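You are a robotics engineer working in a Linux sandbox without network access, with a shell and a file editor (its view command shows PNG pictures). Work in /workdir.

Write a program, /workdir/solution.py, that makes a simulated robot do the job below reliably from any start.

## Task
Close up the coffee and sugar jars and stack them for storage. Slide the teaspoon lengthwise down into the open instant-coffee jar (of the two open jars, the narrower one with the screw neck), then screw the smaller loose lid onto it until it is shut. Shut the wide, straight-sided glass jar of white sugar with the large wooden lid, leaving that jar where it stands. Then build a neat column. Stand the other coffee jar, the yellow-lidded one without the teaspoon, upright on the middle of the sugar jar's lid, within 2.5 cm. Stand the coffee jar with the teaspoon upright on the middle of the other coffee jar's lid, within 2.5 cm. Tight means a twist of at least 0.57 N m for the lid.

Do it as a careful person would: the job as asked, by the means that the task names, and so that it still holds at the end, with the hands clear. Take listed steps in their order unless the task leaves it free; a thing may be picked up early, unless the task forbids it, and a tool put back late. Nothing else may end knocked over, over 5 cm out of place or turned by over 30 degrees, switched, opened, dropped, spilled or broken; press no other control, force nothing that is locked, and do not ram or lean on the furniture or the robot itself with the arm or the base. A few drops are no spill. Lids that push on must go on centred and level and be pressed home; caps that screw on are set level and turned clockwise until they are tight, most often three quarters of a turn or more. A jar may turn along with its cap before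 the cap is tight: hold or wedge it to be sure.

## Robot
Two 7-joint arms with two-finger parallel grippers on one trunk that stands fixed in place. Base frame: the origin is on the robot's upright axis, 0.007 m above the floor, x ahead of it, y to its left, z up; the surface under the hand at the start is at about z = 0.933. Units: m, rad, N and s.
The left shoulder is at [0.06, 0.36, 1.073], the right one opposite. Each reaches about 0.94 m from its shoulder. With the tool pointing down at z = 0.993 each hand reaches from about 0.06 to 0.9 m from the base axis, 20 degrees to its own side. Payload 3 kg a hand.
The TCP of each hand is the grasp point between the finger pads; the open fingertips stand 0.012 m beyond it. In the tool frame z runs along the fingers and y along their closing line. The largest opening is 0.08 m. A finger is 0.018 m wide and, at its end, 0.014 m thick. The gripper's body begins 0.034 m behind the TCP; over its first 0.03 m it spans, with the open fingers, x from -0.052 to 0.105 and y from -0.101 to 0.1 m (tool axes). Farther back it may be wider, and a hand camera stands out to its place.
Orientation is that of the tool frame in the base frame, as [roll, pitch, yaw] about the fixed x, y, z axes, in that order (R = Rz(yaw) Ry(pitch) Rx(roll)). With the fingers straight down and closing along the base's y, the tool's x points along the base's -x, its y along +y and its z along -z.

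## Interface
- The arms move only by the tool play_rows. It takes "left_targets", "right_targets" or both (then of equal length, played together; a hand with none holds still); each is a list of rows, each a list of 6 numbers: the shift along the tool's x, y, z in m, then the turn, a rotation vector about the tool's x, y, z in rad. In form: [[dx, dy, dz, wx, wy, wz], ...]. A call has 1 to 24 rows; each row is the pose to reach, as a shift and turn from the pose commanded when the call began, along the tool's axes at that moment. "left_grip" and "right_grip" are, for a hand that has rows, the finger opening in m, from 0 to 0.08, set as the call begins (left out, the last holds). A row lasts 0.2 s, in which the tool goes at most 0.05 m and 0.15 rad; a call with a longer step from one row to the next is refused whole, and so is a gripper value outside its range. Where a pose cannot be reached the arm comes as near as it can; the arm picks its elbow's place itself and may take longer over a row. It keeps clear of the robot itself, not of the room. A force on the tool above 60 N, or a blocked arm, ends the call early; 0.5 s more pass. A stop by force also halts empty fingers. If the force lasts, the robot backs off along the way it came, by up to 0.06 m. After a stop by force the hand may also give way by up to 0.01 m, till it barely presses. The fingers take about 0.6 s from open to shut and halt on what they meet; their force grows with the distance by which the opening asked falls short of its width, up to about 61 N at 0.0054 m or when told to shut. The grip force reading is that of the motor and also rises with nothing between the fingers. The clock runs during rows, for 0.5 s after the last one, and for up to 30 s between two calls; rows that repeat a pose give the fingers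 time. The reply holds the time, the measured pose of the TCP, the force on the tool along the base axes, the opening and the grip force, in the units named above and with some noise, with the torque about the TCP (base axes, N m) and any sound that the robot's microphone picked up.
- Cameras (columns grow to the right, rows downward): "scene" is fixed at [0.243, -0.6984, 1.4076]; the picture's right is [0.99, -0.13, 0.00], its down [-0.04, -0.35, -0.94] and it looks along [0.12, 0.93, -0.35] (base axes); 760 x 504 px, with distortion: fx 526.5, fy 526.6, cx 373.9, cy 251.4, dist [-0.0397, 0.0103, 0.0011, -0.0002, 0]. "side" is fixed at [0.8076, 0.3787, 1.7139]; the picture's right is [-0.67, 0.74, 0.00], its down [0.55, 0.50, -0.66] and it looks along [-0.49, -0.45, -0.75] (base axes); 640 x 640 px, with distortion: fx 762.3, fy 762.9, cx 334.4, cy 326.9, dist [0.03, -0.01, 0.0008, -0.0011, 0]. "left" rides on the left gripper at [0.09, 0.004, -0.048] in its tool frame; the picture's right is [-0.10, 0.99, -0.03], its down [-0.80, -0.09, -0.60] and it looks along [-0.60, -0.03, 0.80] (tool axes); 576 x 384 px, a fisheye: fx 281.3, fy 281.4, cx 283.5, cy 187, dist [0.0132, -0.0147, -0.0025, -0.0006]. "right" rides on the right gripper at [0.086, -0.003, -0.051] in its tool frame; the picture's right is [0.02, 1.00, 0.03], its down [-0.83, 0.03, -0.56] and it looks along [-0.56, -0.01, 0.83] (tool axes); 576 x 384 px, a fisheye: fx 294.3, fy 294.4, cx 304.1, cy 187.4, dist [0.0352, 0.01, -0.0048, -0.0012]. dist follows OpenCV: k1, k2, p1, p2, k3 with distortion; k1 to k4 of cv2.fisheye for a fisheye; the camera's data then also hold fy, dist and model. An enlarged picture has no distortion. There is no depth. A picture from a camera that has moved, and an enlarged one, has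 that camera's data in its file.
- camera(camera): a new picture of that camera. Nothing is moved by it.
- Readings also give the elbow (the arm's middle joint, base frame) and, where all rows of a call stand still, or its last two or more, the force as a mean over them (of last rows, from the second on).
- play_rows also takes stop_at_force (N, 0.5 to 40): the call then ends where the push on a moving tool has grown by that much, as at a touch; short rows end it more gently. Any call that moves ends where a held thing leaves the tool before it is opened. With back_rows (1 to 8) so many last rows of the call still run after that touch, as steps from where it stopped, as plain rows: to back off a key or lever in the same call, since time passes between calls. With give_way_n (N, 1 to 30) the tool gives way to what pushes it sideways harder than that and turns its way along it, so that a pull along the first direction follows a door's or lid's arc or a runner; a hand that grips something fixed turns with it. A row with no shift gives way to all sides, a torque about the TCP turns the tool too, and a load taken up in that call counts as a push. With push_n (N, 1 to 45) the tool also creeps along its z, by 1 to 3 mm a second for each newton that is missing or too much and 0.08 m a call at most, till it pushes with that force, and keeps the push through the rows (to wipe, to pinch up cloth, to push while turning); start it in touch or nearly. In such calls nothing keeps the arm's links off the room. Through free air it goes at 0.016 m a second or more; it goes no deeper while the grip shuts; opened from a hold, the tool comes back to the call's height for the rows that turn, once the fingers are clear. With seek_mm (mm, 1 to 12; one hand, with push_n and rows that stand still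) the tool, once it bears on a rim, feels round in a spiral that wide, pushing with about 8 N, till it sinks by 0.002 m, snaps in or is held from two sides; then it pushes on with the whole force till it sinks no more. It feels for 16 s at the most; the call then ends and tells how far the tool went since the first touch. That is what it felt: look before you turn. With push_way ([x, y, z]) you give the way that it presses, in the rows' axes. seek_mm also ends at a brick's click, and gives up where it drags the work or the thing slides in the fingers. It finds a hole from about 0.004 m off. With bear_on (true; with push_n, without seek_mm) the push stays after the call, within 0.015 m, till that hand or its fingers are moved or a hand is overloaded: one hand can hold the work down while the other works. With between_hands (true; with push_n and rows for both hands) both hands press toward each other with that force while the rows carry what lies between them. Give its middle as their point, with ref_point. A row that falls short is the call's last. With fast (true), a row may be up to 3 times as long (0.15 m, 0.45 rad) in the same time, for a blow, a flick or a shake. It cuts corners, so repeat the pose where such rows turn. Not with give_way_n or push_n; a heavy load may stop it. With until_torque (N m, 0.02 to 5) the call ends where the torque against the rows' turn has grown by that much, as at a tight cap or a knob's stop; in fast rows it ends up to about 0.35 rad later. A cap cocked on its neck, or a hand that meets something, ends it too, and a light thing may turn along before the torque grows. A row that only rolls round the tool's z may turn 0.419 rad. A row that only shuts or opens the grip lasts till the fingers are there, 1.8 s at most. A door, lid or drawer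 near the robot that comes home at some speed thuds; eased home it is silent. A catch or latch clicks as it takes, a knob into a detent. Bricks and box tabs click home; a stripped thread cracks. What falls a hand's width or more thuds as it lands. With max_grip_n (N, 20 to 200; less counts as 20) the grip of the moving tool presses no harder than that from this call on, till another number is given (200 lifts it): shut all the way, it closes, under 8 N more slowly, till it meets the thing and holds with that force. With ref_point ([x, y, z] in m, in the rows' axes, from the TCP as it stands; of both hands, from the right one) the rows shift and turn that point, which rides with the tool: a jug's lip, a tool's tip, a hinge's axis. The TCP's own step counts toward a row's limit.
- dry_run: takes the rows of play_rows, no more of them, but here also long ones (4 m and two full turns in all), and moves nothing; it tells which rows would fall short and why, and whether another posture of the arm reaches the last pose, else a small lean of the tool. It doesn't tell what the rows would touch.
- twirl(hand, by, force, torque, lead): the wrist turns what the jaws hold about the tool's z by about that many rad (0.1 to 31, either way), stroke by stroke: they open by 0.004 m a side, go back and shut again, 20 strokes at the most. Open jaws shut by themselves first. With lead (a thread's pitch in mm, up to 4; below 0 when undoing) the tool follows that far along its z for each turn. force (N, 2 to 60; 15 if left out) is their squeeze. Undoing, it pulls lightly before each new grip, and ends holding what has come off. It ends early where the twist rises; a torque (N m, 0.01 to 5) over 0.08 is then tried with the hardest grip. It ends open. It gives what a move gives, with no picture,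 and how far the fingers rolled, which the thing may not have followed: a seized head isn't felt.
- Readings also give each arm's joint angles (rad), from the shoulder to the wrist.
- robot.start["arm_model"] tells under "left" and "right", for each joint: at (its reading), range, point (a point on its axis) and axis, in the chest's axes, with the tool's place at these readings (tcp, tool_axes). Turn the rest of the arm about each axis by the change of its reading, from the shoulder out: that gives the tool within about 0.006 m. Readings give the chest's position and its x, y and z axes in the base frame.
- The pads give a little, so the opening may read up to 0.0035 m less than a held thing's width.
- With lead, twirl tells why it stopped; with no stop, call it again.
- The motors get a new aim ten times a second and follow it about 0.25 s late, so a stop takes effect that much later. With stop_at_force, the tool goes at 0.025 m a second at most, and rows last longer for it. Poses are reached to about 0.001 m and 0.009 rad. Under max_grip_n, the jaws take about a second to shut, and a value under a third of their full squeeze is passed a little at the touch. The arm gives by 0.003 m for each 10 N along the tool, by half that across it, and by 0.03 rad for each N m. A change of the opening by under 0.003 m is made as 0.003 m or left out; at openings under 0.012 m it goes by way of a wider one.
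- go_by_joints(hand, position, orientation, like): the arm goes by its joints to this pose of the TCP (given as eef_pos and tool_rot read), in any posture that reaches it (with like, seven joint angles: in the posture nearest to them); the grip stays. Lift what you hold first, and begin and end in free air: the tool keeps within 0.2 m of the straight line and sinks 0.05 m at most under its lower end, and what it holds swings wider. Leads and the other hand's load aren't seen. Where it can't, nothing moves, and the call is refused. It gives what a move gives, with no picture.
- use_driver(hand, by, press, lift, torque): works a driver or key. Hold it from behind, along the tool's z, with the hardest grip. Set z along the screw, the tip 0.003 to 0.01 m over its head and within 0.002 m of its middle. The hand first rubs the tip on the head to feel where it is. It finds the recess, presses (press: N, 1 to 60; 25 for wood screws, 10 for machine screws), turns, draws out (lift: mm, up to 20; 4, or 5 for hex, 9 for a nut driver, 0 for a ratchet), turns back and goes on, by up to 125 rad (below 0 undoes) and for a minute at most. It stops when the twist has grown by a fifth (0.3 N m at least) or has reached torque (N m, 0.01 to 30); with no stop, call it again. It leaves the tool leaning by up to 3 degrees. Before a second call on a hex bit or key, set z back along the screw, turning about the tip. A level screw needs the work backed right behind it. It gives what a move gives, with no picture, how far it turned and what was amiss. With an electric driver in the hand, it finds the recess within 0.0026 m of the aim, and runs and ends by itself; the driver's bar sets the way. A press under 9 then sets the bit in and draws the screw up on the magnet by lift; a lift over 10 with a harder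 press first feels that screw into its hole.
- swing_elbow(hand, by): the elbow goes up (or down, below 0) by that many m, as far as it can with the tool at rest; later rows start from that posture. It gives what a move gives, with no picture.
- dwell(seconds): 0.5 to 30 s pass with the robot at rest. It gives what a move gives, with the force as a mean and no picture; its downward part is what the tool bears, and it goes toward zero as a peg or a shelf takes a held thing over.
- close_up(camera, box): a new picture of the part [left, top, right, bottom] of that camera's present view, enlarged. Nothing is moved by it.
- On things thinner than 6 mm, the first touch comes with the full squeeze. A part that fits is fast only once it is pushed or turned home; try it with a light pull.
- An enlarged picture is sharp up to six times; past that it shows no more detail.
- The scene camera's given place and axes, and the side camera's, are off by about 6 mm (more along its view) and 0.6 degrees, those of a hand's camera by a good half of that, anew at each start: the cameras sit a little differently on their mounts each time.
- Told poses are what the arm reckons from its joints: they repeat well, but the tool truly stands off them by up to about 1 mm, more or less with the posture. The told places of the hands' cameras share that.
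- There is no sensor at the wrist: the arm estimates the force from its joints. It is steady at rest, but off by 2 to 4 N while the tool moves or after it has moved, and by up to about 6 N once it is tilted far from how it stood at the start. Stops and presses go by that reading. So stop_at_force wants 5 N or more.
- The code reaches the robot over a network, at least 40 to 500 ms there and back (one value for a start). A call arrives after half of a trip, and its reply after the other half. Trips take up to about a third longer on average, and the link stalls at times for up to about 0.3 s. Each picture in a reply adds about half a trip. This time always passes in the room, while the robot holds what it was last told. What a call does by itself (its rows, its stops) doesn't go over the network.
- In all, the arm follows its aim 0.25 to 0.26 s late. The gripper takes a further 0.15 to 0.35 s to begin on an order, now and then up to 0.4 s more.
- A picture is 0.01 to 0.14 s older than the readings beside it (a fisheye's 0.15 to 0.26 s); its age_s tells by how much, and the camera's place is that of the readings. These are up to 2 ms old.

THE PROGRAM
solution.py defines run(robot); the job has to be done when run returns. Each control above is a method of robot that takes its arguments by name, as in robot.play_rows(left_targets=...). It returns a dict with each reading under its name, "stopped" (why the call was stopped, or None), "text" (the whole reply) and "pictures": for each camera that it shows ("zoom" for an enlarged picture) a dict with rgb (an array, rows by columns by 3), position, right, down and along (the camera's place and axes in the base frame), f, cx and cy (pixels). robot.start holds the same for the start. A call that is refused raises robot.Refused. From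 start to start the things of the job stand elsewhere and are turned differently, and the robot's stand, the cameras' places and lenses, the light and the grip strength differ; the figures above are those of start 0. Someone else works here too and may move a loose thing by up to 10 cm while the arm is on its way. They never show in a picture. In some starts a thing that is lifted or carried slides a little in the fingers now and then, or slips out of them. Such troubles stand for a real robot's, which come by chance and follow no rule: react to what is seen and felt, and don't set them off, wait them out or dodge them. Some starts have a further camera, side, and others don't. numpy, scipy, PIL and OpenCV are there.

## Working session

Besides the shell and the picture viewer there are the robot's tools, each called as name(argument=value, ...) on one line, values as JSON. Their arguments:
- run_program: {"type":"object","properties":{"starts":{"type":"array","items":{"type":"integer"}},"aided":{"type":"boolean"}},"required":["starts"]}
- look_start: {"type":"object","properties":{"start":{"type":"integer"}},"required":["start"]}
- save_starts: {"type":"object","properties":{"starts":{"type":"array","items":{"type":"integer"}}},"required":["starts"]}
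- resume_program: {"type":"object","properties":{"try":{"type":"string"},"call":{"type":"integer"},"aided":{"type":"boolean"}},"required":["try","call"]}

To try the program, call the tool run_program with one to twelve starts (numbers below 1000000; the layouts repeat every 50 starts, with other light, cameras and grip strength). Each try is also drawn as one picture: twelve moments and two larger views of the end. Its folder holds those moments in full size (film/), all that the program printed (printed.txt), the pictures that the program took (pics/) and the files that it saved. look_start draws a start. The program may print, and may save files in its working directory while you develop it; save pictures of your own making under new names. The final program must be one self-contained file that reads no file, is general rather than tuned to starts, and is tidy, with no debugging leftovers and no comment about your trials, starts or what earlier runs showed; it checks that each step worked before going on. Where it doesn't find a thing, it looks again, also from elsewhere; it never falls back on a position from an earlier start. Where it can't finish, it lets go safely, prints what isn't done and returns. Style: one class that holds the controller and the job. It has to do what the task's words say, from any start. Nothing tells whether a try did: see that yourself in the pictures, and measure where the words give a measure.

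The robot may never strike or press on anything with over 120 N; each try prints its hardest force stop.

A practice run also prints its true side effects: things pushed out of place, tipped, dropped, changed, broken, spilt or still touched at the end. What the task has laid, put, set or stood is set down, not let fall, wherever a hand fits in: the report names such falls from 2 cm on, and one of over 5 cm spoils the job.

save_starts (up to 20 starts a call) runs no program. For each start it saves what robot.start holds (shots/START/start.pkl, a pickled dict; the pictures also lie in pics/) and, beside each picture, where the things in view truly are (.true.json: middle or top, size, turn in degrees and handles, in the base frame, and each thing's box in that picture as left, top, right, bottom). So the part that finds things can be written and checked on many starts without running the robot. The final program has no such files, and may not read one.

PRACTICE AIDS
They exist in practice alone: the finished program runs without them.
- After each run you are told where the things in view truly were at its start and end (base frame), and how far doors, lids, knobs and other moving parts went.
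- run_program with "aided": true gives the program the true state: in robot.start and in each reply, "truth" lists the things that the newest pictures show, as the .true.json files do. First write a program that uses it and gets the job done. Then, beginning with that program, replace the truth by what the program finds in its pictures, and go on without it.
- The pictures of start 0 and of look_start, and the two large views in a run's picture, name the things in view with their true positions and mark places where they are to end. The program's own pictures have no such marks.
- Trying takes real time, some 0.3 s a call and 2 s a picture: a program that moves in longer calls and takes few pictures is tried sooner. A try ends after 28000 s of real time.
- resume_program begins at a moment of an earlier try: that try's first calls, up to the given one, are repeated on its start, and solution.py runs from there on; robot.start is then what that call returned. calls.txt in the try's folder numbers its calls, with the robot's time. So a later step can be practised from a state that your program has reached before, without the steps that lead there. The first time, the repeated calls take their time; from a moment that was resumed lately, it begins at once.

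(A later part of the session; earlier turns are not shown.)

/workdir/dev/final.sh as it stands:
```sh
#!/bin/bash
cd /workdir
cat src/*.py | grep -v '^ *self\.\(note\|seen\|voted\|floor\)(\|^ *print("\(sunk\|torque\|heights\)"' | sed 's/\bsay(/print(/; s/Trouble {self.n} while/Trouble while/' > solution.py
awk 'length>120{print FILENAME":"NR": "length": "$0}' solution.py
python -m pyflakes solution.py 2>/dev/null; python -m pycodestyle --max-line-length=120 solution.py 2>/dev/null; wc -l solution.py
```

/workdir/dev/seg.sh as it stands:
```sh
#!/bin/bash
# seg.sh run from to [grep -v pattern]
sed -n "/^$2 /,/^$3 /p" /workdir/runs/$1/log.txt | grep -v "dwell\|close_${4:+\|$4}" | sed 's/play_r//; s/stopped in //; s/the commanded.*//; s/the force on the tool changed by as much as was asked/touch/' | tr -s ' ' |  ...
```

run_program(starts=[427,416,411,431,405,500,501,503,506,508,510,514], aided=true)

```text
start 427: the program ran to its end; ended at 725 s after 382 calls; force stops 0; side effects: none; picture: runs/069_start427/film.png
truly, at the start (base frame, m): teaspoon middle [0.215, 0.151, 0.948], turned 126.0 degrees; coffee jar top [0.328, 0.12, 0.945], turned 102.0 degrees; coffee jar middle [0.328, 0.12, 1.023], turned 102.0 degrees; glass storage jar middle [0.448, -0.202, 1.023], turned -144.0 degrees; coffee jar middle [0.493, 0.096, 1.023], turned -142.0 degrees; lid middle [0.281, -0.189, 0.954], turned -85.0 degrees; lid middle [0.493, 0.096, 1.095], turned -142.0 degrees
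truly, at the end (base frame, m): teaspoon middle [0.446, -0.198, 1.354], turned 139.0 degrees; coffee jar top [0.448, -0.201, 1.291], turned -67.0 degrees; coffee jar middle [0.448, -0.201, 1.369], turned -67.0 degrees; glass storage jar middle [0.448, -0.202, 1.023], turned -144.0 degrees; coffee jar middle [0.449, -0.202, 1.202], turned 179.0 degrees; lid middle [0.448, -0.202, 1.108], turned -83.0 degrees; lid middle [0.449, -0.202, 1.274], turned 179.0 degrees; enamel mug middle [0.4, -0.578, 0.981], turned -67.0 degrees; lid middle [0.448, -0.201, 1.441], turned -136.0 degrees
truly, parts that move: spray bottle trigger turns from 0 (shut) to 20 (open) degrees: -0 at the start, -0 to -0 on the way, -0 at the end
  drag 199 [0.32 0.18]
   363 heard: pop
The job is done.
END 382 caught True wood [0, 0, 85] full [1, 0, 94] jar [-1, 1, 167] cap [0, 0, 72] spoon [-2, 3, -15] [141, 125]  c0:0 j0:-3 f90:0 j90:0

start 416: the program ran to its end; ended at 837 s after 369 calls; force stops 0; side effects: none; picture: runs/069_start416/film.png
truly, at the start (base frame, m): teaspoon middle [0.365, -0.001, 0.938], turned -127.0 degrees; coffee jar top [0.268, 0.132, 0.935], turned 160.0 degrees; coffee jar middle [0.268, 0.132, 1.013], turned 160.0 degrees; glass storage jar middle [0.439, -0.289, 1.013], turned 34.0 degrees; coffee jar middle [0.548, 0.077, 1.013], turned -130.0 degrees; lid middle [0.314, -0.171, 0.944], turned -87.0 degrees; lid middle [0.548, 0.077, 1.085], turned -130.0 degrees; spray bottle trigger middle [0.786, -0.425, 1.156], turned to -0.0 degrees (shut 0.0, open 20.0); saucer middle [0.644, -0.372, 0.942], turned -52.0 degrees; spray bottle middle [0.802, -0.459, 1.067], turned -64.0 degrees; enamel mug middle [0.406, -0.477, 0.971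], turned -51.0 degrees
truly, at the end (base frame, m): teaspoon middle [0.444, -0.287, 1.344], turned 37.0 degrees; coffee jar middle [0.44, -0.288, 1.358], turned 100.0 degrees; glass storage jar middle [0.439, -0.289, 1.013], turned 34.0 degrees; coffee jar middle [0.44, -0.288, 1.192], turned 149.0 degrees; lid middle [0.439, -0.288, 1.098], turned -123.0 degrees; lid middle [0.44, -0.288, 1.264], turned 149.0 degrees; lid middle [0.44, -0.288, 1.43], turned -61.0 degrees
truly, parts that move: spray bottle trigger turns from 0 (shut) to 20 (open) degrees: -0 at the start, -0 to -0 on the way, -0 at the end
  drag 189 [ 0.42 -0.08]
The job is done.
END 369 caught True wood [0, 1, 85] full [1, 0, 94] jar [0, 0, 166] cap [0, 0, 72] spoon [4, 1, -14] [109, 124]  c0:0 j0:0 f90:0 j90:0

start 411: the program ran to its end; ended at 759 s after 350 calls; force stops 0; side effects: none; picture: runs/069_start411/film.png
truly, at the start (base frame, m): teaspoon middle [0.537, -0.001, 0.946], turned -28.0 degrees; coffee jar top [0.612, 0.175, 0.943], turned -125.0 degrees; coffee jar middle [0.612, 0.175, 1.021], turned -125.0 degrees; glass storage jar middle [0.697, -0.255, 1.021], turned 123.0 degrees; coffee jar middle [0.801, 0.097, 1.021], turned -91.0 degrees; lid middle [0.597, -0.121, 0.952], turned -79.0 degrees; lid middle [0.801, 0.097, 1.093], turned -91.0 degrees; lid middle [0.759, 0.265, 0.952], turned -88.0 degrees
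truly, at the end (base frame, m): teaspoon middle [0.693, -0.254, 1.352], turned -164.0 degrees; coffee jar top [0.696, -0.253, 1.289], turned 135.0 degrees; coffee jar middle [0.696, -0.253, 1.367], turned 135.0 degrees; glass storage jar middle [0.697, -0.255, 1.021], turned 123.0 degrees; coffee jar middle [0.696, -0.252, 1.2], turned -132.0 degrees; lid middle [0.697, -0.255, 1.106], turned -46.0 degrees; lid middle [0.696, -0.252, 1.272], turned -132.0 degrees; lid middle [0.696, -0.253, 1.439], turned -169.0 degrees
truly, parts that move: spray bottle trigger turns from 0 (shut) to 20 (open) degrees: -0 at the start, -0 to -0 on the way, -0 at the end
  moved 75 spoon [  3.  -3. -25.] yaw -184 tilt 66 hands [0.06, 0.81]
  drag 172 [ 0.54 -0.04]
The job is done.
END 350 caught True wood [0, 0, 85] full [-1, 3, 94] jar [0, -1, 167] cap [0, 0, 72] spoon [-3, -1, -15] [141, 136]  c0:0 j0:0 f90:0 j90:-9

start 431: the program ran to its end; ended at 813 s after 370 calls; force stops 0; side effects: none; picture: runs/069_start431/film.png
truly, at the start (base frame, m): teaspoon middle [0.395, 0.031, 0.951], turned -118.0 degrees; coffee jar top [0.421, 0.164, 0.948], turned -173.0 degrees; coffee jar middle [0.421, 0.164, 1.026], turned -173.0 degrees; glass storage jar middle [0.53, -0.138, 1.026], turned 120.0 degrees; coffee jar middle [0.564, 0.007, 1.026], turned -108.0 degrees; lid middle [0.296, -0.168, 0.957], turned -93.0 degrees; lid middle [0.564, 0.007, 1.098], turned -108.0 degrees; spray bottle trigger middle [0.697, -0.51, 1.169], turned to -0.0 degrees (shut 0.0, open 20.0); saucer middle [0.506, -0.31, 0.954], turned -126.0 degrees
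truly, at the end (base frame, m): teaspoon middle [0.527, -0.136, 1.357], turned 115.0 degrees; coffee jar top [0.53, -0.139, 1.294], turned 22.0 degrees; coffee jar middle [0.53, -0.139, 1.371], turned 22.0 degrees; glass storage jar middle [0.53, -0.138, 1.026], turned 121.0 degrees; coffee jar middle [0.53, -0.139, 1.205], turned -108.0 degrees; lid middle [0.53, -0.138, 1.111], turned -93.0 degrees; lid middle [0.53, -0.139, 1.277], turned -108.0 degrees; lid middle [0.53, -0.139, 1.443], turned 124.0 degrees; spray bottle trigger middle [0.697, -0.51, 1.169], turned to -0.0 degrees (shut 0.0, open 20.0); enamel mug middle [0.35, -0.496, 0.984], turned -110.0 degrees
truly, parts that move: spray bottle trigger turns from 0 (shut) to 20 (open) degrees: -0 at the start, -0 to -0 on the way, -0 at the end
  moved 73 spoon [ -1.  12. -19.] yaw 68 tilt 81 hands [0.06, 0.87]
  shift 87 jar [0.36 0.4 ]
  slide 109 jar l [1. 0. 3.] tilt 1 h 0.21
The job is done.
END 370 caught True wood [0, 0, 85] full [0, -1, 94] jar [0, 0, 166] cap [0, 0, 72] spoon [-3, 3, -14] [190, 203]  j90:0 c0:0 j0:0 f90:0 j90:0

start 405: the program ran to its end; ended at 903 s after 438 calls; force stops 0; side effects: none; picture: runs/069_start405/film.png
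truly, at the start (base frame, m): teaspoon middle [0.322, 0.064, 0.949], turned -75.0 degrees; coffee jar top [0.407, 0.081, 0.946], turned 81.0 degrees; coffee jar middle [0.407, 0.081, 1.024], turned 81.0 degrees; glass storage jar middle [0.426, -0.167, 1.024], turned 22.0 degrees; coffee jar middle [0.543, -0.092, 1.024], turned -178.0 degrees; lid middle [0.289, -0.224, 0.955], turned -91.0 degrees; lid middle [0.543, -0.092, 1.096], turned -178.0 degrees; spray bottle trigger middle [0.711, -0.542, 1.167], turned to -0.0 degrees (shut 0.0, open 20.0)
truly, at the end (base frame, m): teaspoon middle [0.421, -0.171, 1.355], turned -134.0 degrees; coffee jar top [0.424, -0.169, 1.292], turned -73.0 degrees; coffee jar middle [0.424, -0.169, 1.37], turned -73.0 degrees; glass storage jar middle [0.426, -0.167, 1.024], turned 22.0 degrees; coffee jar middle [0.425, -0.168, 1.203], turned -174.0 degrees; lid middle [0.426, -0.167, 1.109], turned -96.0 degrees; lid middle [0.425, -0.168, 1.275], turned -174.0 degrees; enamel mug middle [0.286, -0.548, 0.982], turned -41.0 degrees
truly, parts that move: spray bottle trigger turns from 0 (shut) to 20 (open) degrees: -0 at the start, -0 to -0 on the way, -0 at the end
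  shift 40 jar [0.34 0.4 ]
Trouble 326 while standing the full coffee jar on the sugar jar: the left hand has lost its firm hold
   417 heard: pop
The job is done.
END 438 caught True wood [0, 0, 85] full [-1, -1, 94] jar [-1, -1, 167] cap [0, 0, 72] spoon [-3, -2, -15] [129, 68]  j90:0 c0:0 j0:0 f90:53 f90:0 j90:-11

start 500: the program ran to its end; ended at 730 s after 324 calls; force stops 0; side effects: none; picture: runs/069_start500/film.png
truly, at the start (base frame, m): teaspoon middle [0.359, -0.008, 0.94], turned 153.0 degrees; coffee jar top [0.372, 0.174, 0.937], turned -62.0 degrees; coffee jar middle [0.372, 0.174, 1.014], turned -62.0 degrees; glass storage jar middle [0.551, -0.052, 1.015], turned -87.0 degrees; coffee jar middle [0.546, 0.127, 1.014], turned -154.0 degrees; lid middle [0.33, -0.114, 0.945], turned -89.0 degrees; lid middle [0.546, 0.127, 1.086], turned -154.0 degrees
truly, at the end (base frame, m): teaspoon middle [0.551, -0.05, 1.346], turned 80.0 degrees; coffee jar top [0.551, -0.053, 1.283], turned -72.0 degrees; coffee jar middle [0.551, -0.053, 1.36], turned -72.0 degrees; glass storage jar middle [0.551, -0.052, 1.015], turned -87.0 degrees; coffee jar middle [0.551, -0.052, 1.194], turned -154.0 degrees; lid middle [0.551, -0.052, 1.1], turned -91.0 degrees; lid middle [0.551, -0.052, 1.266], turned -154.0 degrees; enamel mug middle [0.391, -0.51, 0.973], turned -37.0 degrees; spray bottle trigger middle [0.744, -0.443, 1.158], turned to -0.0 degrees (shut 0.0, open 20.0)
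truly, parts that move: spray bottle trigger turns from 0 (shut) to 20 (open) degrees: -0 at the start, -0 to -0 on the way, -0 at the end
The job is done.
END 324 caught True wood [0, 0, 85] full [0, 0, 94] jar [0, -1, 166] cap [0, 0, 72] spoon [0, 3, -14] [182, 167]  c0:0 j0:0 f90:0 j90:0

start 501: the program ran to its end; ended at 717 s after 332 calls; force stops 0; side effects: none; picture: runs/069_start501/film.png
truly, at the start (base frame, m): teaspoon middle [0.31, -0.087, 0.944], turned -22.0 degrees; coffee jar top [0.374, 0.085, 0.941], turned -93.0 degrees; coffee jar middle [0.374, 0.085, 1.018], turned -93.0 degrees; glass storage jar middle [0.546, -0.233, 1.019], turned -1.0 degrees; coffee jar middle [0.543, -0.032, 1.018], turned -102.0 degrees; lid middle [0.323, -0.188, 0.95], turned -93.0 degrees; lid middle [0.543, -0.032, 1.09], turned -102.0 degrees
truly, at the end (base frame, m): teaspoon middle [0.543, -0.235, 1.35], turned -163.0 degrees; coffee jar top [0.546, -0.235, 1.287], turned -162.0 degrees; coffee jar middle [0.546, -0.235, 1.364], turned -162.0 degrees; glass storage jar middle [0.546, -0.234, 1.019], turned -1.0 degrees; coffee jar middle [0.546, -0.234, 1.198], turned -102.0 degrees; lid middle [0.546, -0.234, 1.104], turned -94.0 degrees; lid middle [0.546, -0.234, 1.27], turned -102.0 degrees; enamel mug middle [0.293, -0.524, 0.977], turned -100.0 degrees
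truly, parts that move: spray bottle trigger turns from 0 (shut) to 20 (open) degrees: -0 at the start, -0 to -0 on the way, -0 at the end
  moved 77 spoon [  0.  11. -18.] yaw -178 tilt 81 hands [0.06, 0.79]
   314 heard: pop
The job is done.
END 332 caught True wood [0, 0, 85] full [0, 0, 94] jar [0, -1, 166] cap [0, 0, 72] spoon [-3, 0, -14] [151, 160]  c0:0 j0:0 f90:0 j90:0

start 503: the program ran to its end; ended at 728 s after 362 calls; force stops 0; side effects: none; picture: runs/069_start503/film.png
truly, at the start (base frame, m): teaspoon middle [0.399, 0.013, 0.951], turned 131.0 degrees; coffee jar top [0.316, 0.193, 0.948], turned -125.0 degrees; coffee jar middle [0.316, 0.193, 1.026], turned -125.0 degrees; glass storage jar middle [0.545, -0.123, 1.026], turned 121.0 degrees; coffee jar middle [0.715, 0.198, 1.026], turned -164.0 degrees; lid middle [0.423, -0.189, 0.957], turned -89.0 degrees; lid middle [0.715, 0.198, 1.098], turned -164.0 degrees
truly, at the end (base frame, m): teaspoon middle [0.548, -0.124, 1.357], turned -30.0 degrees; coffee jar top [0.545, -0.123, 1.294], turned -120.0 degrees; coffee jar middle [0.545, -0.123, 1.371], turned -120.0 degrees; glass storage jar middle [0.545, -0.123, 1.026], turned 121.0 degrees; coffee jar middle [0.544, -0.123, 1.205], turned -164.0 degrees; lid middle [0.545, -0.123, 1.111], turned -87.0 degrees; lid middle [0.545, -0.123, 1.277], turned -164.0 degrees; lid middle [0.545, -0.123, 1.443], turned 36.0 degrees; enamel mug middle [0.495, -0.487, 0.984], turned -98.0 degrees
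truly, parts that move: spray bottle trigger turns from 0 (shut) to 20 (open) degrees: -0 at the start, -0 to -0 on the way, -0 at the end
  moved 47 spoon [-29. -61.   0.] yaw -2 tilt 13 hands [0.03, 0.78]
Trouble 51 while putting the teaspoon into the coffee jar: the fingers missed the teaspoon
  survey 83 7 wo 0.34/0.13 ca 0.78/0.19 fu 0.61/0.02 su 0.49/0.18 ja 0.12/0.04 sp 0.97/0.18 []
  moved 120 spoon [ -9.   5. -19.] yaw -87 tilt 82 hands [0.06, 0.89]
   342 heard: pop
The job is done.
END 362 caught True wood [0, 0, 85] full [-1, 0, 94] jar [1, 0, 166] cap [0, 0, 72] spoon [3, -1, -14] [195, 226]  c0:0 j0:0 f25:0 j90:0

start 506: the program ran to its end; ended at 900 s after 457 calls; force stops 0; side effects: none; picture: runs/069_start506/film.png
truly, at the start (base frame, m): teaspoon middle [0.273, 0.011, 0.954], turned 105.0 degrees; coffee jar top [0.295, 0.221, 0.951], turned -97.0 degrees; coffee jar middle [0.295, 0.221, 1.028], turned -97.0 degrees; glass storage jar middle [0.45, -0.155, 1.029], turned 129.0 degrees; coffee jar middle [0.49, 0.036, 1.028], turned 18.0 degrees; lid middle [0.324, -0.164, 0.959], turned -83.0 degrees; lid middle [0.49, 0.036, 1.1], turned 18.0 degrees
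truly, at the end (base frame, m): coffee jar top [0.451, -0.153, 1.296], turned -126.0 degrees; coffee jar middle [0.451, -0.153, 1.374], turned -126.0 degrees; glass storage jar middle [0.45, -0.155, 1.029], turned 129.0 degrees; coffee jar middle [0.45, -0.155, 1.207], turned 18.0 degrees; lid middle [0.45, -0.155, 1.113], turned -85.0 degrees; lid middle [0.45, -0.155, 1.279], turned 18.0 degrees; enamel mug middle [0.438, -0.575, 0.987], turned -66.0 degrees
truly, parts that move: spray bottle trigger turns from 0 (shut) to 20 (open) degrees: -0 at the start, -0 to -0 on the way, -0 at the end
  moved 71 spoon [  5. -10. -19.] yaw 180 tilt 82 hands [0.54, 0.06]
   128 heard: thud
Trouble 128 while tightening the cap: a move ended early (stopped in row 5 (right hand): the held thing left the tool; the commanded pose is now the measured one)
  survey 164 7 wo 0.29/0.05 fu 0.68/0.08 su 0.47/0.13 jafu 0.08/0.06 jafa 0.77/0.16 []
  drag 245 [0.3  0.08]
  survey 294 7 fu 0.68/0.62 su 0.48/0.13 jafu 0.62/0.25 wo 0.46/0.08 []
The job is done.
END 457 caught True wood [0, 0, 84] full [0, 0, 94] jar [1, 2, 167] cap [0, 0, 72] spoon [1, 3, -14] [164, 161]  c0:0 j0:-562 j0:0 f90:0 j90:-11

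start 508: the program ran to its end; ended at 613 s after 329 calls; force stops 0; side effects: none; picture: runs/069_start508/film.png
truly, at the start (base frame, m): teaspoon middle [0.346, 0.247, 0.944], turned 11.0 degrees; coffee jar top [0.301, 0.105, 0.941], turned 121.0 degrees; coffee jar middle [0.301, 0.105, 1.019], turned 121.0 degrees; glass storage jar middle [0.563, -0.127, 1.019], turned -75.0 degrees; coffee jar middle [0.513, 0.043, 1.019], turned -71.0 degrees; lid middle [0.324, -0.124, 0.95], turned -95.0 degrees; lid middle [0.513, 0.043, 1.091], turned -71.0 degrees
truly, at the end (base frame, m): teaspoon middle [0.568, -0.126, 1.35], turned -15.0 degrees; coffee jar top [0.564, -0.125, 1.287], turned 45.0 degrees; coffee jar middle [0.564, -0.125, 1.365], turned 45.0 degrees; glass storage jar middle [0.563, -0.127, 1.019], turned -75.0 degrees; coffee jar middle [0.564, -0.127, 1.198], turned -71.0 degrees; lid middle [0.563, -0.127, 1.104], turned -95.0 degrees; lid middle [0.564, -0.127, 1.27], turned -71.0 degrees; enamel mug middle [0.355, -0.532, 0.977], turned -124.0 degrees; lid middle [0.564, -0.125, 1.437], turned -53.0 degrees
truly, parts that move: spray bottle trigger turns from 0 (shut) to 20 (open) degrees: -0 at the start, -0 to -0 on the way, -0 at the end
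  moved 79 spoon [ -6. -11. -18.] yaw 161 tilt 81 hands [0.63, 0.06]
  slide 192 wood r [3. 0. 3.] tilt 5 h 0.15
The job is done.
END 329 caught True wood [0, 0, 85] full [1, 0, 94] jar [0, 2, 167] cap [0, 0, 72] spoon [4, -1, -15] [135, 153]  c0:0 j0:-1 f90:0 j90:0

start 510: the program ran to its end; ended at 731 s after 365 calls; force stops 0; side effects: none; picture: runs/069_start510/film.png
truly, at the start (base frame, m): teaspoon middle [0.34, 0.041, 0.937], turned 138.0 degrees; coffee jar top [0.31, 0.204, 0.934], turned 37.0 degrees; coffee jar middle [0.31, 0.204, 1.011], turned 37.0 degrees; glass storage jar middle [0.362, -0.267, 1.012], turned 98.0 degrees; coffee jar middle [0.487, -0.04, 1.011], turned 36.0 degrees; lid middle [0.249, -0.128, 0.943], turned -91.0 degrees; lid middle [0.487, -0.04, 1.083], turned 36.0 degrees; spray bottle trigger middle [0.696, -0.417, 1.155], turned to -0.0 degrees (shut 0.0, open 20.0)
truly, at the end (base frame, m): teaspoon middle [0.362, -0.264, 1.343], turned 93.0 degrees; coffee jar top [0.361, -0.268, 1.28], turned 36.0 degrees; coffee jar middle [0.361, -0.268, 1.357], turned 36.0 degrees; glass storage jar middle [0.362, -0.267, 1.012], turned 98.0 degrees; coffee jar middle [0.362, -0.267, 1.191], turned -44.0 degrees; lid middle [0.362, -0.268, 1.097], turned -90.0 degrees; lid middle [0.362, -0.267, 1.263], turned -44.0 degrees
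truly, parts that move: spray bottle trigger turns from 0 (shut) to 20 (open) degrees: -0 at the start, -0 to -0 on the way, -0 at the end
  moved 73 spoon [  1. -11. -18.] yaw 48 tilt 81 hands [0.06, 1.0]
  drag 182 [0.32 0.  ]
The job is done.
END 365 caught True wood [0, -1, 85] full [0, 1, 94] jar [-1, -1, 166] cap [0, 0, 72] spoon [1, 4, -14] [162, 136]  c0:0 j0:0 f90:0 j90:0

start 514: the program ran to its end; ended at 910 s after 454 calls; force stops 0; side effects: none; picture: runs/069_start514/film.png
truly, at the start (base frame, m): teaspoon middle [0.291, 0.05, 0.941], turned -140.0 degrees; coffee jar top [0.387, 0.195, 0.938], turned -20.0 degrees; coffee jar middle [0.387, 0.195, 1.016], turned -20.0 degrees; glass storage jar middle [0.534, -0.143, 1.016], turned 44.0 degrees; coffee jar middle [0.545, 0.028, 1.016], turned -149.0 degrees; lid middle [0.317, -0.173, 0.947], turned -83.0 degrees; lid middle [0.545, 0.028, 1.088], turned -149.0 degrees; lid middle [0.499, 0.21, 0.947], turned -82.0 degrees; badly stained scouring sponge middle [0.649, 0.433, 0.955]
truly, at the end (base frame, m): teaspoon middle [0.532, -0.14, 1.348], turned 140.0 degrees; coffee jar top [0.534, -0.143, 1.284], turned 175.0 degrees; coffee jar middle [0.534, -0.143, 1.362], turned 175.0 degrees; glass storage jar middle [0.534, -0.143, 1.016], turned 44.0 degrees; coffee jar middle [0.533, -0.144, 1.196], turned -147.0 degrees; lid middle [0.534, -0.143, 1.101], turned -83.0 degrees; lid middle [0.533, -0.144, 1.268], turned -147.0 degrees; lid middle [0.534, -0.143, 1.434], turned 166.0 degrees; enamel mug middle [0.324, -0.499, 0.974], turned -57.0 degrees
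truly, parts that move: spray bottle trigger turns from 0 (shut) to 20 (open) degrees: -0 at the start, -0 to -0 on the way, -0 at the end
  moved 74 spoon [ -6.  10. -24.] yaw -171 tilt 82 hands [0.06, 0.92]
Trouble 305 while standing the full coffee jar on the sugar jar: the right hand has lost its firm hold
  slide 384 jar l [-12.   0.   1.] tilt 0 h 0.13
Trouble 393 while standing the jar with the teaspoon on top: the left hand has lost its firm hold
The job is done.
END 454 caught True wood [0, 0, 85] full [-1, -1, 95] jar [1, 1, 166] cap [0, 0, 72] spoon [-2, 3, -14] [172, 152]  c0:0 j0:0 f90:60 f90:0 j90:80 j90:-9
```

```bash
cd /workdir && dev/seg.sh 069_start405 312 322 | cut -c1-150; echo; dev/seg.sh 069_start514 291 300 | cut -c1-150; echo;  dev/seg.sh 069_start506 122 130 | cut -c1-150; grep -h "fit spoon" runs/069_*/log.txt | awk '{print $NF}' | sort | head -8 | tr '\n' ' '
```

```text
312 627s l [ 0.58 -0.0263 1.2419] h240 t90 F[0. 0.5 1.8] Tz 0.16 g 0.0798 
313 629s l [ 0.5797 -0.0261 1.1578] h240 t90 F[0.4 0. 3.6] Tz 0.09 g 0.0798 
 fit full [1.7 1.2 0. ] q 0.79
 there? 315 full True [1.7 1.2 0. ] q 0.79 true err -0.7 0.7 0.0
316 634s l [ 0.58 -0.0269 1.0831] h240 t90 F[ 0.1 -0.6 3.2] Tz 0.04 g 0.0798 
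317 638s l [ 0.5799 -0.0264 1.0092] h240 t90 F[-1.3 2.5 2.7] Tz 0.44 g 0.0798 
318 642s l [ 0.5445 -0.0869 1.0095] h240 t90 F[0.1 1.7 3. ] Tz 0.21 g 0.0798 
 ~ full [ 0.542 -0.092 1.024] yaw -178 tilt 0 z [0.942 1.105] in l [14. -0. 6.]
319 644s l [ 0.5444 -0.0869 1.0095] h240 t90 F[0.3 1.2 3.1] Tz 0.16 g 0.0749 
 ~ full [ 0.541 -0.092 1.024] yaw -178 tilt 0 z [0.942 1.105] in l [15. 0. 6.]
320 647s l [ 0.5454 -0.0868 1.052 ] h240 t90 F[ 0.2 2.8 -5.2] Tz 0.08 g 0.0794 
 ~ full [ 0.541 -0.092 1.032] yaw -176 tilt 3 z [0.948 1.115] in l [-20. 1. 7.]
321 649s l [ 0.5452 -0.0866 1.0453] h240 t90 F[ 0.7 1.8 -2.1] Tz 0.32 g 0.0794 STOP row 8 (left hand): touch; 
 ~ full [ 0.541 -0.093 1.025] yaw -176 tilt 2 z [0.941 1.108] in l [-20. 0. 8.]
322 650s l [ 0.5453 -0.0867 1.0455] h240 t90 F[1.4 1.8 1.9] Tz 0.22 g 0.0802 

291 538s r [0.4699 0.0271 1.2344] h-0 t90 F[ 0.5 3.3 -0.9] Tz -0.09 g 0.0801 
292 540s r [0.4696 0.0272 1.15 ] h-0 t90 F[ 0. 3.1 -0.8] Tz -0.28 g 0.0801 
 fit full [-0.2 1.3 0. ] q 0.69
 there? 294 full True [-0.2 1.3 0. ] q 0.69 true err -0.3 -0.5 -0.0
295 546s r [0.47 0.0269 1.0753] h-0 t90 F[-0.1 2.4 -1. ] Tz 0.01 g 0.0801 
296 550s r [0.4702 0.0271 1.0013] h-0 t90 F[ 0. 3.2 -1.3] Tz -0.23 g 0.0801 
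297 553s r [0.5396 0.0272 1.0005] h-0 t90 F[ 0.1 2.7 -0.9] Tz -0.21 g 0.0801 
298 555s r [0.5395 0.0276 1.0005] h-0 t90 F[ 0.1 3.3 -1.2] Tz -0.18 g 0.0741 
 ~ full [0.545 0.027 1.016] yaw -149 tilt 0 z [0.934 1.098] in r [16. 1. 5.]
299 558s r [0.5397 0.0272 1.0441] h0 t90 F[ 1. 3.3 -7.5] Tz -0.4 g 0.0794 
 ~ full [0.545 0.026 1.04 ] yaw -148 tilt 5 z [0.954 1.126] in r [-4. 1. 5.]
300 562s r [0.5398 0.0271 1.022 ] h0 t90 F[-0.2 3. -5.2] Tz -0.04 g 0.0794 STOP row 17 (right hand): touch; 

122 229s r [0.2963 0.2203 1.0986] h24 t0 F[ 1. 0. -1.1] Tz 0.18 g 0.0651 
 ~ spoon [0.299 0.21 1.019] yaw 111 tilt 82 z [0.949 1.09 ] in r [-2. 10. 80.]
 ~ jar [0.296 0.221 1.028] yaw -103 tilt 0 z [0.947 1.11 ] in r [-0. -1. 71.]
 ~ cap [0.296 0.221 1.101] yaw -7 tilt 0 z [1.088 1.114] in r [ 0. -1. -2.]
123 230s r [0.2963 0.2204 1.0986] h24 t0 F[ 1.1 -1. 4.7] Tz 0.16 g 0.0651 
124 234s r [0.2967 0.2211 1.0982] h-85 t0 F[ 2.2 -0.3 7.7] Tz 0.22 g 0.0651 
 ~ spoon [0.288 0.215 1.019] yaw 43 tilt 82 z [0.949 1.09 ] in r [ 5. 9. 79.]
 ~ jar [0.296 0.221 1.028] yaw -171 tilt 0 z [0.947 1.11 ] in r [-0. 1. 70.]
 ~ cap [0.296 0.221 1.1 ] yaw -115 tilt 0 z [1.087 1.113] in r [ 0. 1. -2.]
125 239s r [0.297 0.221 1.0982] h-194 t-0 F[1.7 1.2 7.2] Tz 0.11 g 0.0651 
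 ~ spoon [0.292 0.23 1.019] yaw -69 tilt 81 z [0.949 1.09 ] in r [ 7. 7. 79.]
 ~ jar [0.296 0.222 1.028] yaw 82 tilt 0 z [0.947 1.11 ] in r [ 1. 0. 70.]
 ~ cap [0.296 0.221 1.1 ] yaw 136 tilt 0 z [1.087 1.113] in r [ 1. -0. -2.]
126 240s r [0.2966 0.2208 1.0982] h-194 t-0 F[ 1.1 0.8 -0.7] Tz 0.08 g 0.0651 
 ~ spoon [0.291 0.23 1.019] yaw -69 tilt 81 z [0.949 1.09 ] in r [ 8. 7. 79.]
 ~ jar [0.296 0.221 1.028] yaw 82 tilt 0 z [0.947 1.11 ] in r [ 1. -0. 70.]
sunk 0.00039999999999995595
127 242s r [0.2956 0.2206 1.1467] h-194 t-0 F[ 1.2 0.7 -4.1] Tz -0.09 g 0.0651 
 ~ spoon [0.291 0.229 1.068] yaw -68 tilt 81 z [0.997 1.138] in r [ 7. 7. 79.]
 ~ jar [0.295 0.221 1.077] yaw 83 tilt 0 z [0.995 1.158] in r [ 1. 0. 70.]
 ~ cap [0.295 0.221 1.149] yaw 136 tilt 0 z [1.136 1.162] in r [ 1. 0. -2.]
 128 heard: thud
128 244s r [0.2967 0.2211 1.1688] h-194 t0 F[ 2. 1. -0.8] Tz 0.17 g 0.0089 STOP row 5 (right hand): the held thing left the tool; 
 ~ spoon [0.361 0.309 0.965] yaw -109 tilt 112 z [0.947 0.982]
 ~ jar [0.356 0.318 0.987] yaw 160 tilt 90 z [0.943 1.03 ]
 ~ cap [0.381 0.386 0.987] yaw 160 tilt 90 z [0.941 1.033]
Trouble 128 while tightening the cap: a move ended early (row 5 (right hand): the held thing left the tool; 
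 ~ spoon [0.414 0.289 0.961] yaw -105 tilt 174 z [0.947 0.975]
 ~ jar [0.42 0.296 0.985] yaw 159 tilt 90 z [0.936 1.035]
 ~ cap [0.445 0.364 0.985] yaw -20 tilt 90 z [0.939 1.031]
130 248s r [0.2963 0.2208 1.2482] h-194 t0 F[ 1.7 -0.2 -0.9] Tz 0.13 g 0.0 
0.03 0.04 0.27 0.30 0.33 0.34 0.35 0.36 
```

```bash
cd /workdir && dev/final.sh && cp solution.py dev/final_v2.py
```

```text
1554 solution.py
```

run_program(starts=[513,515,517,519,520,521,522,523,524,526,528,529])

```text
start 513: the program ran to its end; ended at 1043 s after 433 calls; force stops 0; side effects: none; picture: runs/070_start513/film.png
truly, at the start (base frame, m): teaspoon middle [0.495, 0.128, 0.947], turned -141.0 degrees; coffee jar middle [0.637, 0.039, 1.021], turned -56.0 degrees; glass storage jar middle [0.733, -0.232, 1.022], turned 46.0 degrees; coffee jar middle [0.687, -0.084, 1.021], turned -149.0 degrees; lid middle [0.515, -0.242, 0.953], turned -88.0 degrees; lid middle [0.687, -0.084, 1.093], turned -149.0 degrees
truly, at the end (base frame, m): teaspoon middle [0.735, -0.236, 1.353], turned -78.0 degrees; coffee jar top [0.734, -0.233, 1.29], turned -108.0 degrees; coffee jar middle [0.734, -0.233, 1.367], turned -108.0 degrees; glass storage jar middle [0.733, -0.233, 1.022], turned 46.0 degrees; coffee jar middle [0.734, -0.232, 1.201], turned -149.0 degrees; lid middle [0.734, -0.233, 1.107], turned -90.0 degrees; lid middle [0.734, -0.232, 1.273], turned -149.0 degrees
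truly, parts that move: spray bottle trigger turns from 0 (shut) to 20 (open) degrees: -0 at the start, -0 to -0 on the way, -0 at the end
The job is done.

start 515: the program ran to its end; ended at 818 s after 373 calls; force stops 0; side effects: none; picture: runs/070_start515/film.png
truly, at the start (base frame, m): teaspoon middle [0.352, -0.03, 0.94], turned -40.0 degrees; coffee jar top [0.348, 0.096, 0.937], turned 25.0 degrees; coffee jar middle [0.348, 0.096, 1.014], turned 25.0 degrees; glass storage jar middle [0.465, -0.219, 1.015], turned 23.0 degrees; coffee jar middle [0.561, -0.046, 1.014], turned 108.0 degrees; lid middle [0.31, -0.186, 0.945], turned -96.0 degrees; lid middle [0.561, -0.046, 1.086], turned 108.0 degrees; lid middle [0.551, 0.16, 0.946], turned -96.0 degrees
truly, at the end (base frame, m): teaspoon middle [0.468, -0.218, 1.346], turned 0.0 degrees; coffee jar top [0.465, -0.219, 1.283], turned -30.0 degrees; coffee jar middle [0.465, -0.219, 1.36], turned -30.0 degrees; glass storage jar middle [0.465, -0.218, 1.015], turned 23.0 degrees; coffee jar middle [0.465, -0.218, 1.194], turned 108.0 degrees; lid middle [0.465, -0.219, 1.099], turned -60.0 degrees; lid middle [0.465, -0.218, 1.266], turned 108.0 degrees; lid middle [0.465, -0.219, 1.432], turned -133.0 degrees; spray bottle trigger middle [0.713, -0.547, 1.158], turned to -0.0 degrees (shut 0.0, open 20.0); enamel mug middle [0.368, -0.606, 0.973], turned -73.0 degrees
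truly, parts that move: spray bottle trigger turns from 0 (shut) to 20 (open) degrees: -0 at the start, -0 to -0 on the way, -0 at the end
The job is done.

start 517: the program ran to its end; ended at 817 s after 387 calls; force stops 0; side effects: none; picture: runs/070_start517/film.png
truly, at the start (base frame, m): teaspoon middle [0.316, 0.011, 0.943], turned 130.0 degrees; coffee jar top [0.351, 0.25, 0.939], turned -71.0 degrees; coffee jar middle [0.351, 0.25, 1.017], turned -71.0 degrees; glass storage jar middle [0.542, -0.14, 1.017], turned -101.0 degrees; coffee jar middle [0.579, 0.0, 1.017], turned 69.0 degrees; lid middle [0.329, -0.168, 0.948], turned -92.0 degrees; lid middle [0.579, 0.0, 1.089], turned 69.0 degrees
truly, at the end (base frame, m): teaspoon middle [0.54, -0.145, 1.348], turned -154.0 degrees; coffee jar top [0.542, -0.142, 1.285], turned 83.0 degrees; coffee jar middle [0.542, -0.142, 1.363], turned 83.0 degrees; glass storage jar middle [0.542, -0.14, 1.017], turned -101.0 degrees; coffee jar middle [0.541, -0.142, 1.196], turned 71.0 degrees; lid middle [0.542, -0.139, 1.102], turned -92.0 degrees; lid middle [0.541, -0.142, 1.268], turned 71.0 degrees; lid middle [0.542, -0.142, 1.435], turned 117.0 degrees; enamel mug middle [0.313, -0.559, 0.975], turned -133.0 degrees; spray bottle trigger middle [0.728, -0.52, 1.161], turned to -0.0 degrees (shut 0.0, open 20.0)
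truly, parts that move: spray bottle trigger turns from 0 (shut) to 20 (open) degrees: -0 at the start, -0 to -0 on the way, -0 at the end
Trouble while putting the teaspoon into the coffee jar: a move ended early (stopped in row 6 (right hand): the held thing left the tool; the commanded pose is now the measured one)
Trouble while tightening the cap: a move ended early (stopped in row 7 (left hand): the held thing left the tool; the commanded pose is now the measured one)
The job is done.

start 519: the program ran to its end; ended at 570 s after 289 calls; force stops 0; side effects: none; picture: runs/070_start519/film.png
truly, at the start (base frame, m): teaspoon middle [0.217, 0.053, 0.95], turned -108.0 degrees; coffee jar top [0.312, 0.201, 0.947], turned 135.0 degrees; coffee jar middle [0.312, 0.201, 1.025], turned 135.0 degrees; glass storage jar middle [0.335, -0.334, 1.025], turned -104.0 degrees; coffee jar middle [0.491, -0.043, 1.025], turned -78.0 degrees; lid middle [0.284, -0.193, 0.956], turned -92.0 degrees; lid middle [0.491, -0.043, 1.097], turned -78.0 degrees; lid middle [0.468, 0.187, 0.956], turned -90.0 degrees
truly, at the end (base frame, m): teaspoon middle [0.671, 0.3, 0.951], turned 108.0 degrees; coffee jar top [0.312, 0.201, 0.947], turned 135.0 degrees; coffee jar middle [0.312, 0.201, 1.025], turned 135.0 degrees; glass storage jar middle [0.335, -0.334, 1.025], turned -104.0 degrees; coffee jar middle [0.491, -0.043, 1.025], turned -78.0 degrees; lid middle [0.284, -0.193, 0.956], turned -92.0 degrees; lid middle [0.491, -0.043, 1.097], turned -78.0 degrees
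truly, parts that move: spray bottle trigger turns from 0 (shut) to 20 (open) degrees: -0 at the start, -0 to -0 on the way, -0 at the end
Trouble while putting the teaspoon into the coffee jar: the right arm was stopped (stopped (right hand): the held thing left the tool; the commanded pose is now the measured one)
Trouble while putting the teaspoon into the coffee jar: the fingers missed the teaspoon
Trouble while putting the teaspoon into the coffee jar: the fingers missed the teaspoon
Trouble while putting the teaspoon into the coffee jar: the fingers missed the teaspoon
Trouble while putting the teaspoon into the coffee jar: the fingers missed the teaspoon
Not done: putting the teaspoon into the coffee jar; setting the cap on that jar; screwing the cap down; tightening the cap; shutting the sugar jar; standing the full coffee jar on the sugar jar; standing the jar with the teaspoon on top

start 520: the program ran to its end; ended at 832 s after 409 calls; force stops 0; side effects: none; picture: runs/070_start520/film.png
truly, at the start (base frame, m): teaspoon middle [0.242, -0.017, 0.941], turned 61.0 degrees; coffee jar top [0.313, 0.112, 0.938], turned -84.0 degrees; coffee jar middle [0.313, 0.112, 1.016], turned -84.0 degrees; glass storage jar middle [0.343, -0.374, 1.016], turned -119.0 degrees; coffee jar middle [0.537, -0.023, 1.016], turned -6.0 degrees; lid middle [0.279, -0.161, 0.947], turned -99.0 degrees; lid middle [0.537, -0.023, 1.088], turned -6.0 degrees; spray bottle trigger middle [0.688, -0.523, 1.159], turned to -0.0 degrees (shut 0.0, open 20.0); saucer middle [0.522, -0.334, 0.944], turned -95.0 degrees; enamel mug middle [0.314, -0.516, 0.974], turned -155.0 degrees; spray bottle middle [0.697, -0.56, 1.07], turned -75.0 degrees
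truly, at the end (base frame, m): teaspoon middle [0.342, -0.378, 1.347], turned -89.0 degrees; coffee jar top [0.344, -0.374, 1.284], turned -173.0 degrees; coffee jar middle [0.344, -0.374, 1.362], turned -173.0 degrees; glass storage jar middle [0.343, -0.374, 1.016], turned -119.0 degrees; coffee jar middle [0.343, -0.375, 1.195], turned -87.0 degrees; lid middle [0.343, -0.374, 1.101], turned -131.0 degrees; lid middle [0.343, -0.375, 1.267], turned -87.0 degrees; lid middle [0.344, -0.374, 1.434], turned -120.0 degrees
truly, parts that move: spray bottle trigger turns from 0 (shut) to 20 (open) degrees: -0 at the start, -0 to -0 on the way, -0 at the end
The job is done.

start 521: the program ran to its end; ended at 734 s after 314 calls; force stops 0; side effects: none; picture: runs/070_start521/film.png
truly, at the start (base frame, m): teaspoon middle [0.398, -0.005, 0.954], turned 133.0 degrees; coffee jar top [0.433, 0.156, 0.951], turned 95.0 degrees; coffee jar middle [0.433, 0.156, 1.028], turned 95.0 degrees; glass storage jar middle [0.598, -0.022, 1.029], turned 17.0 degrees; coffee jar middle [0.718, 0.042, 1.028], turned -87.0 degrees; lid middle [0.464, -0.139, 0.959], turned -88.0 degrees; lid middle [0.718, 0.042, 1.1], turned -87.0 degrees
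truly, at the end (base frame, m): teaspoon middle [0.592, -0.02, 1.36], turned 156.0 degrees; coffee jar top [0.596, -0.021, 1.297], turned 34.0 degrees; coffee jar middle [0.596, -0.021, 1.374], turned 34.0 degrees; glass storage jar middle [0.598, -0.022, 1.029], turned 17.0 degrees; coffee jar middle [0.598, -0.022, 1.208], turned -88.0 degrees; lid middle [0.598, -0.022, 1.113], turned -90.0 degrees; lid middle [0.598, -0.022, 1.28], turned -88.0 degrees; enamel mug middle [0.506, -0.472, 0.987], turned -118.0 degrees
truly, parts that move: spray bottle trigger turns from 0 (shut) to 20 (open) degrees: -0 at the start, -0 to -0 on the way, -0 at the end
The job is done.

start 522: the program ran to its end; ended at 759 s after 388 calls; force stops 0; side effects: none; picture: runs/070_start522/film.png
truly, at the start (base frame, m): teaspoon middle [0.312, 0.149, 0.956], turned -13.0 degrees; coffee jar top [0.396, 0.245, 0.953], turned 8.0 degrees; coffee jar middle [0.396, 0.245, 1.03], turned 8.0 degrees; glass storage jar middle [0.483, -0.144, 1.031], turned 112.0 degrees; coffee jar middle [0.53, 0.004, 1.03], turned 13.0 degrees; lid middle [0.342, -0.178, 0.961], turned -82.0 degrees; lid middle [0.53, 0.004, 1.102], turned 13.0 degrees
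truly, at the end (base frame, m): teaspoon middle [0.483, -0.141, 1.362], turned 156.0 degrees; coffee jar top [0.485, -0.144, 1.299], turned -111.0 degrees; coffee jar middle [0.485, -0.144, 1.376], turned -111.0 degrees; glass storage jar middle [0.483, -0.144, 1.031], turned 112.0 degrees; coffee jar middle [0.484, -0.144, 1.21], turned 13.0 degrees; lid middle [0.483, -0.144, 1.116], turned -77.0 degrees; lid middle [0.484, -0.144, 1.282], turned 13.0 degrees; lid middle [0.485, -0.144, 1.448], turned 153.0 degrees; enamel mug middle [0.362, -0.54, 0.989], turned -37.0 degrees
truly, parts that move: spray bottle trigger turns from 0 (shut) to 20 (open) degrees: -0 at the start, -0 to -0 on the way, -0 at the end
The job is done.

start 523: the program ran to its end; ended at 666 s after 321 calls; force stops 0; side effects: none; picture: runs/070_start523/film.png
truly, at the start (base frame, m): teaspoon middle [0.261, 0.174, 0.942], turned -70.0 degrees; coffee jar top [0.289, 0.327, 0.939], turned 160.0 degrees; coffee jar middle [0.289, 0.327, 1.016], turned 160.0 degrees; glass storage jar middle [0.51, -0.108, 1.017], turned 153.0 degrees; coffee jar middle [0.467, 0.046, 1.016], turned -101.0 degrees; lid middle [0.298, -0.115, 0.948], turned -83.0 degrees; lid middle [0.467, 0.046, 1.088], turned -101.0 degrees; spray bottle trigger middle [0.746, -0.403, 1.16], turned to -0.0 degrees (shut 0.0, open 20.0)
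truly, at the end (base frame, m): teaspoon middle [0.509, -0.104, 1.348], turned 112.0 degrees; coffee jar top [0.51, -0.107, 1.285], turned 141.0 degrees; coffee jar middle [0.51, -0.107, 1.362], turned 141.0 degrees; glass storage jar middle [0.51, -0.108, 1.017], turned 153.0 degrees; coffee jar middle [0.51, -0.108, 1.196], turned -101.0 degrees; lid middle [0.51, -0.108, 1.102], turned -84.0 degrees; lid middle [0.51, -0.108, 1.268], turned -101.0 degrees; lid middle [0.51, -0.107, 1.434], turned -66.0 degrees; enamel mug middle [0.352, -0.406, 0.975], turned -131.0 degrees
truly, parts that move: spray bottle trigger turns from 0 (shut) to 20 (open) degrees: -0 at the start, -0 to -0 on the way, -0 at the end
The job is done.

start 524: the program ran to its end; ended at 734 s after 359 calls; force stops 0; side effects: none; picture: runs/070_start524/film.png
truly, at the start (base frame, m): teaspoon middle [0.482, 0.115, 0.938], turned -56.0 degrees; coffee jar top [0.613, 0.112, 0.935], turned 86.0 degrees; coffee jar middle [0.613, 0.112, 1.013], turned 86.0 degrees; glass storage jar middle [0.651, -0.114, 1.013], turned -168.0 degrees; coffee jar middle [0.791, -0.03, 1.013], turned -100.0 degrees; lid middle [0.502, -0.164, 0.944], turned -90.0 degrees; lid middle [0.791, -0.03, 1.085], turned -100.0 degrees
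truly, at the end (base frame, m): teaspoon middle [0.65, -0.114, 1.344], turned 161.0 degrees; coffee jar top [0.653, -0.114, 1.281], turned -53.0 degrees; coffee jar middle [0.653, -0.114, 1.359], turned -53.0 degrees; glass storage jar middle [0.651, -0.114, 1.013], turned -168.0 degrees; coffee jar middle [0.653, -0.114, 1.192], turned -100.0 degrees; lid middle [0.651, -0.114, 1.098], turned -91.0 degrees; lid middle [0.653, -0.114, 1.264], turned -100.0 degrees; enamel mug middle [0.486, -0.596, 0.971], turned -107.0 degrees
truly, parts that move: spray bottle trigger turns from 0 (shut) to 20 (open) degrees: -0 at the start, -0 to -0 on the way, -0 at the end
The job is done.

start 526: the program ran to its end; ended at 936 s after 422 calls; force stops 0; side effects: none; picture: runs/070_start526/film.png
truly, at the start (base frame, m): teaspoon middle [0.315, 0.104, 0.938], turned 77.0 degrees; coffee jar top [0.418, 0.167, 0.935], turned 108.0 degrees; coffee jar middle [0.418, 0.167, 1.012], turned 108.0 degrees; glass storage jar middle [0.374, -0.37, 1.013], turned 6.0 degrees; coffee jar middle [0.531, -0.009, 1.012], turned 57.0 degrees; lid middle [0.312, -0.197, 0.944], turned -94.0 degrees; lid middle [0.531, -0.009, 1.084], turned 57.0 degrees; saucer middle [0.556, -0.346, 0.941], turned -105.0 degrees; spray bottle trigger middle [0.731, -0.541, 1.156], turned to -0.0 degrees (shut 0.0, open 20.0)
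truly, at the end (base frame, m): teaspoon middle [0.378, -0.369, 1.344], turned -19.0 degrees; coffee jar top [0.375, -0.37, 1.281], turned -53.0 degrees; coffee jar middle [0.375, -0.37, 1.358], turned -53.0 degrees; glass storage jar middle [0.375, -0.37, 1.013], turned 6.0 degrees; coffee jar middle [0.375, -0.371, 1.192], turned -27.0 degrees; lid middle [0.375, -0.37, 1.098], turned -127.0 degrees; lid middle [0.375, -0.371, 1.264], turned -27.0 degrees; lid middle [0.375, -0.37, 1.43], turned 92.0 degrees
truly, parts that move: spray bottle trigger turns from 0 (shut) to 20 (open) degrees: -0 at the start, -0 to -0 on the way, -0 at the end
The job is done.

start 528: the program ran to its end; ended at 765 s after 346 calls; force stops 0; side effects: none; picture: runs/070_start528/film.png
truly, at the start (base frame, m): teaspoon middle [0.425, 0.111, 0.951], turned -131.0 degrees; coffee jar top [0.274, 0.081, 0.948], turned 64.0 degrees; coffee jar middle [0.274, 0.081, 1.026], turned 64.0 degrees; glass storage jar middle [0.474, -0.118, 1.026], turned -47.0 degrees; coffee jar middle [0.58, 0.027, 1.026], turned -77.0 degrees; lid middle [0.324, -0.157, 0.957], turned -85.0 degrees; lid middle [0.58, 0.027, 1.098], turned -77.0 degrees; lid middle [0.504, 0.212, 0.957], turned -91.0 degrees
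truly, at the end (base frame, m): teaspoon middle [0.474, -0.115, 1.357], turned 83.0 degrees; coffee jar top [0.474, -0.118, 1.294], turned -6.0 degrees; coffee jar middle [0.474, -0.118, 1.372], turned -6.0 degrees; glass storage jar middle [0.474, -0.118, 1.026], turned -47.0 degrees; coffee jar middle [0.474, -0.117, 1.205], turned -75.0 degrees; lid middle [0.474, -0.118, 1.111], turned -81.0 degrees; lid middle [0.474, -0.117, 1.277], turned -75.0 degrees; lid middle [0.474, -0.118, 1.444], turned -47.0 degrees; enamel mug middle [0.348, -0.545, 0.984], turned -59.0 degrees
truly, parts that move: spray bottle trigger turns from 0 (shut) to 20 (open) degrees: -0 at the start, -0 to -0 on the way, -0 at the end
Trouble while standing the full coffee jar on the sugar jar: a move ended early (stopped in row 8 (left hand): the held thing left the tool; the commanded pose is now the measured one)
The job is done.

start 529: the program ran to its end; ended at 620 s after 327 calls; force stops 0; side effects: none; picture: runs/070_start529/film.png
truly, at the start (base frame, m): teaspoon middle [0.297, 0.029, 0.952], turned -8.0 degrees; coffee jar top [0.269, 0.121, 0.948], turned -54.0 degrees; coffee jar middle [0.269, 0.121, 1.026], turned -54.0 degrees; glass storage jar middle [0.498, -0.097, 1.026], turned 128.0 degrees; coffee jar middle [0.553, 0.094, 1.026], turned -45.0 degrees; lid middle [0.331, -0.099, 0.957], turned -82.0 degrees; lid middle [0.553, 0.094, 1.098], turned -45.0 degrees; lid middle [0.515, 0.287, 0.957], turned -94.0 degrees; badly stained scouring sponge middle [0.667, 0.504, 0.965]
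truly, at the end (base frame, m): teaspoon middle [0.498, -0.102, 1.358], turned -52.0 degrees; coffee jar top [0.498, -0.097, 1.294], turned -135.0 degrees; coffee jar middle [0.498, -0.097, 1.372], turned -135.0 degrees; glass storage jar middle [0.498, -0.097, 1.026], turned 128.0 degrees; coffee jar middle [0.498, -0.097, 1.205], turned -45.0 degrees; lid middle [0.498, -0.097, 1.111], turned -84.0 degrees; lid middle [0.498, -0.097, 1.277], turned -45.0 degrees; enamel mug middle [0.37, -0.481, 0.984], turned -70.0 degrees; lid middle [0.498, -0.097, 1.444], turned -86.0 degrees
truly, parts that move: spray bottle trigger turns from 0 (shut) to 20 (open) degrees: -0 at the start, -0 to -0 on the way, -0 at the end
The job is done.
```

```bash
cd /workdir && ls runs/070_start519/pics | grep png | sed 's/.png//' | tr '\n' ' '; python3 -c "
import cv2,numpy as np,glob
fs=[f for f in sorted(glob.glob('runs/070_start519/pics/*.png')) if int(f.split('/')[-1][:3])>60][:20]
ims=[cv2.resize(cv2.imread(f),(300,300)) for f in fs]
for n,i in zip(fs,ims): cv2.putText(i,n.split('/')[-1],(5,20),0,0.6,(0,0,255),2)
cv2.imwrite('/tmp/m.png',np.vstack([np.hstack(ims[i:i+5]) for i in (0,5,10,15)]))
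"
```

```text
000_left 000_right 000_scene 000_side 005_left 008_left 012_left 018_right 022_right 025_right 030_zoom 034_zoom 038_zoom 044_zoom 048_zoom 052_zoom 060_zoom 074_zoom 078_zoom 083_left 086_left 090_left 097_right 101_right 104_right 108_right 112_zoom 115_zoom 123_zoom 161_zoom 164_zoom 170_zoom 204_zoom 207_zoom 214_zoom 247_zoom 250_zoom 254_left 257_left 260_left 268_right 271_right 274_right 278_left 282_zoom 286_zoom 291_zoom 296_zoom 299_zoom 304_zoom 
```

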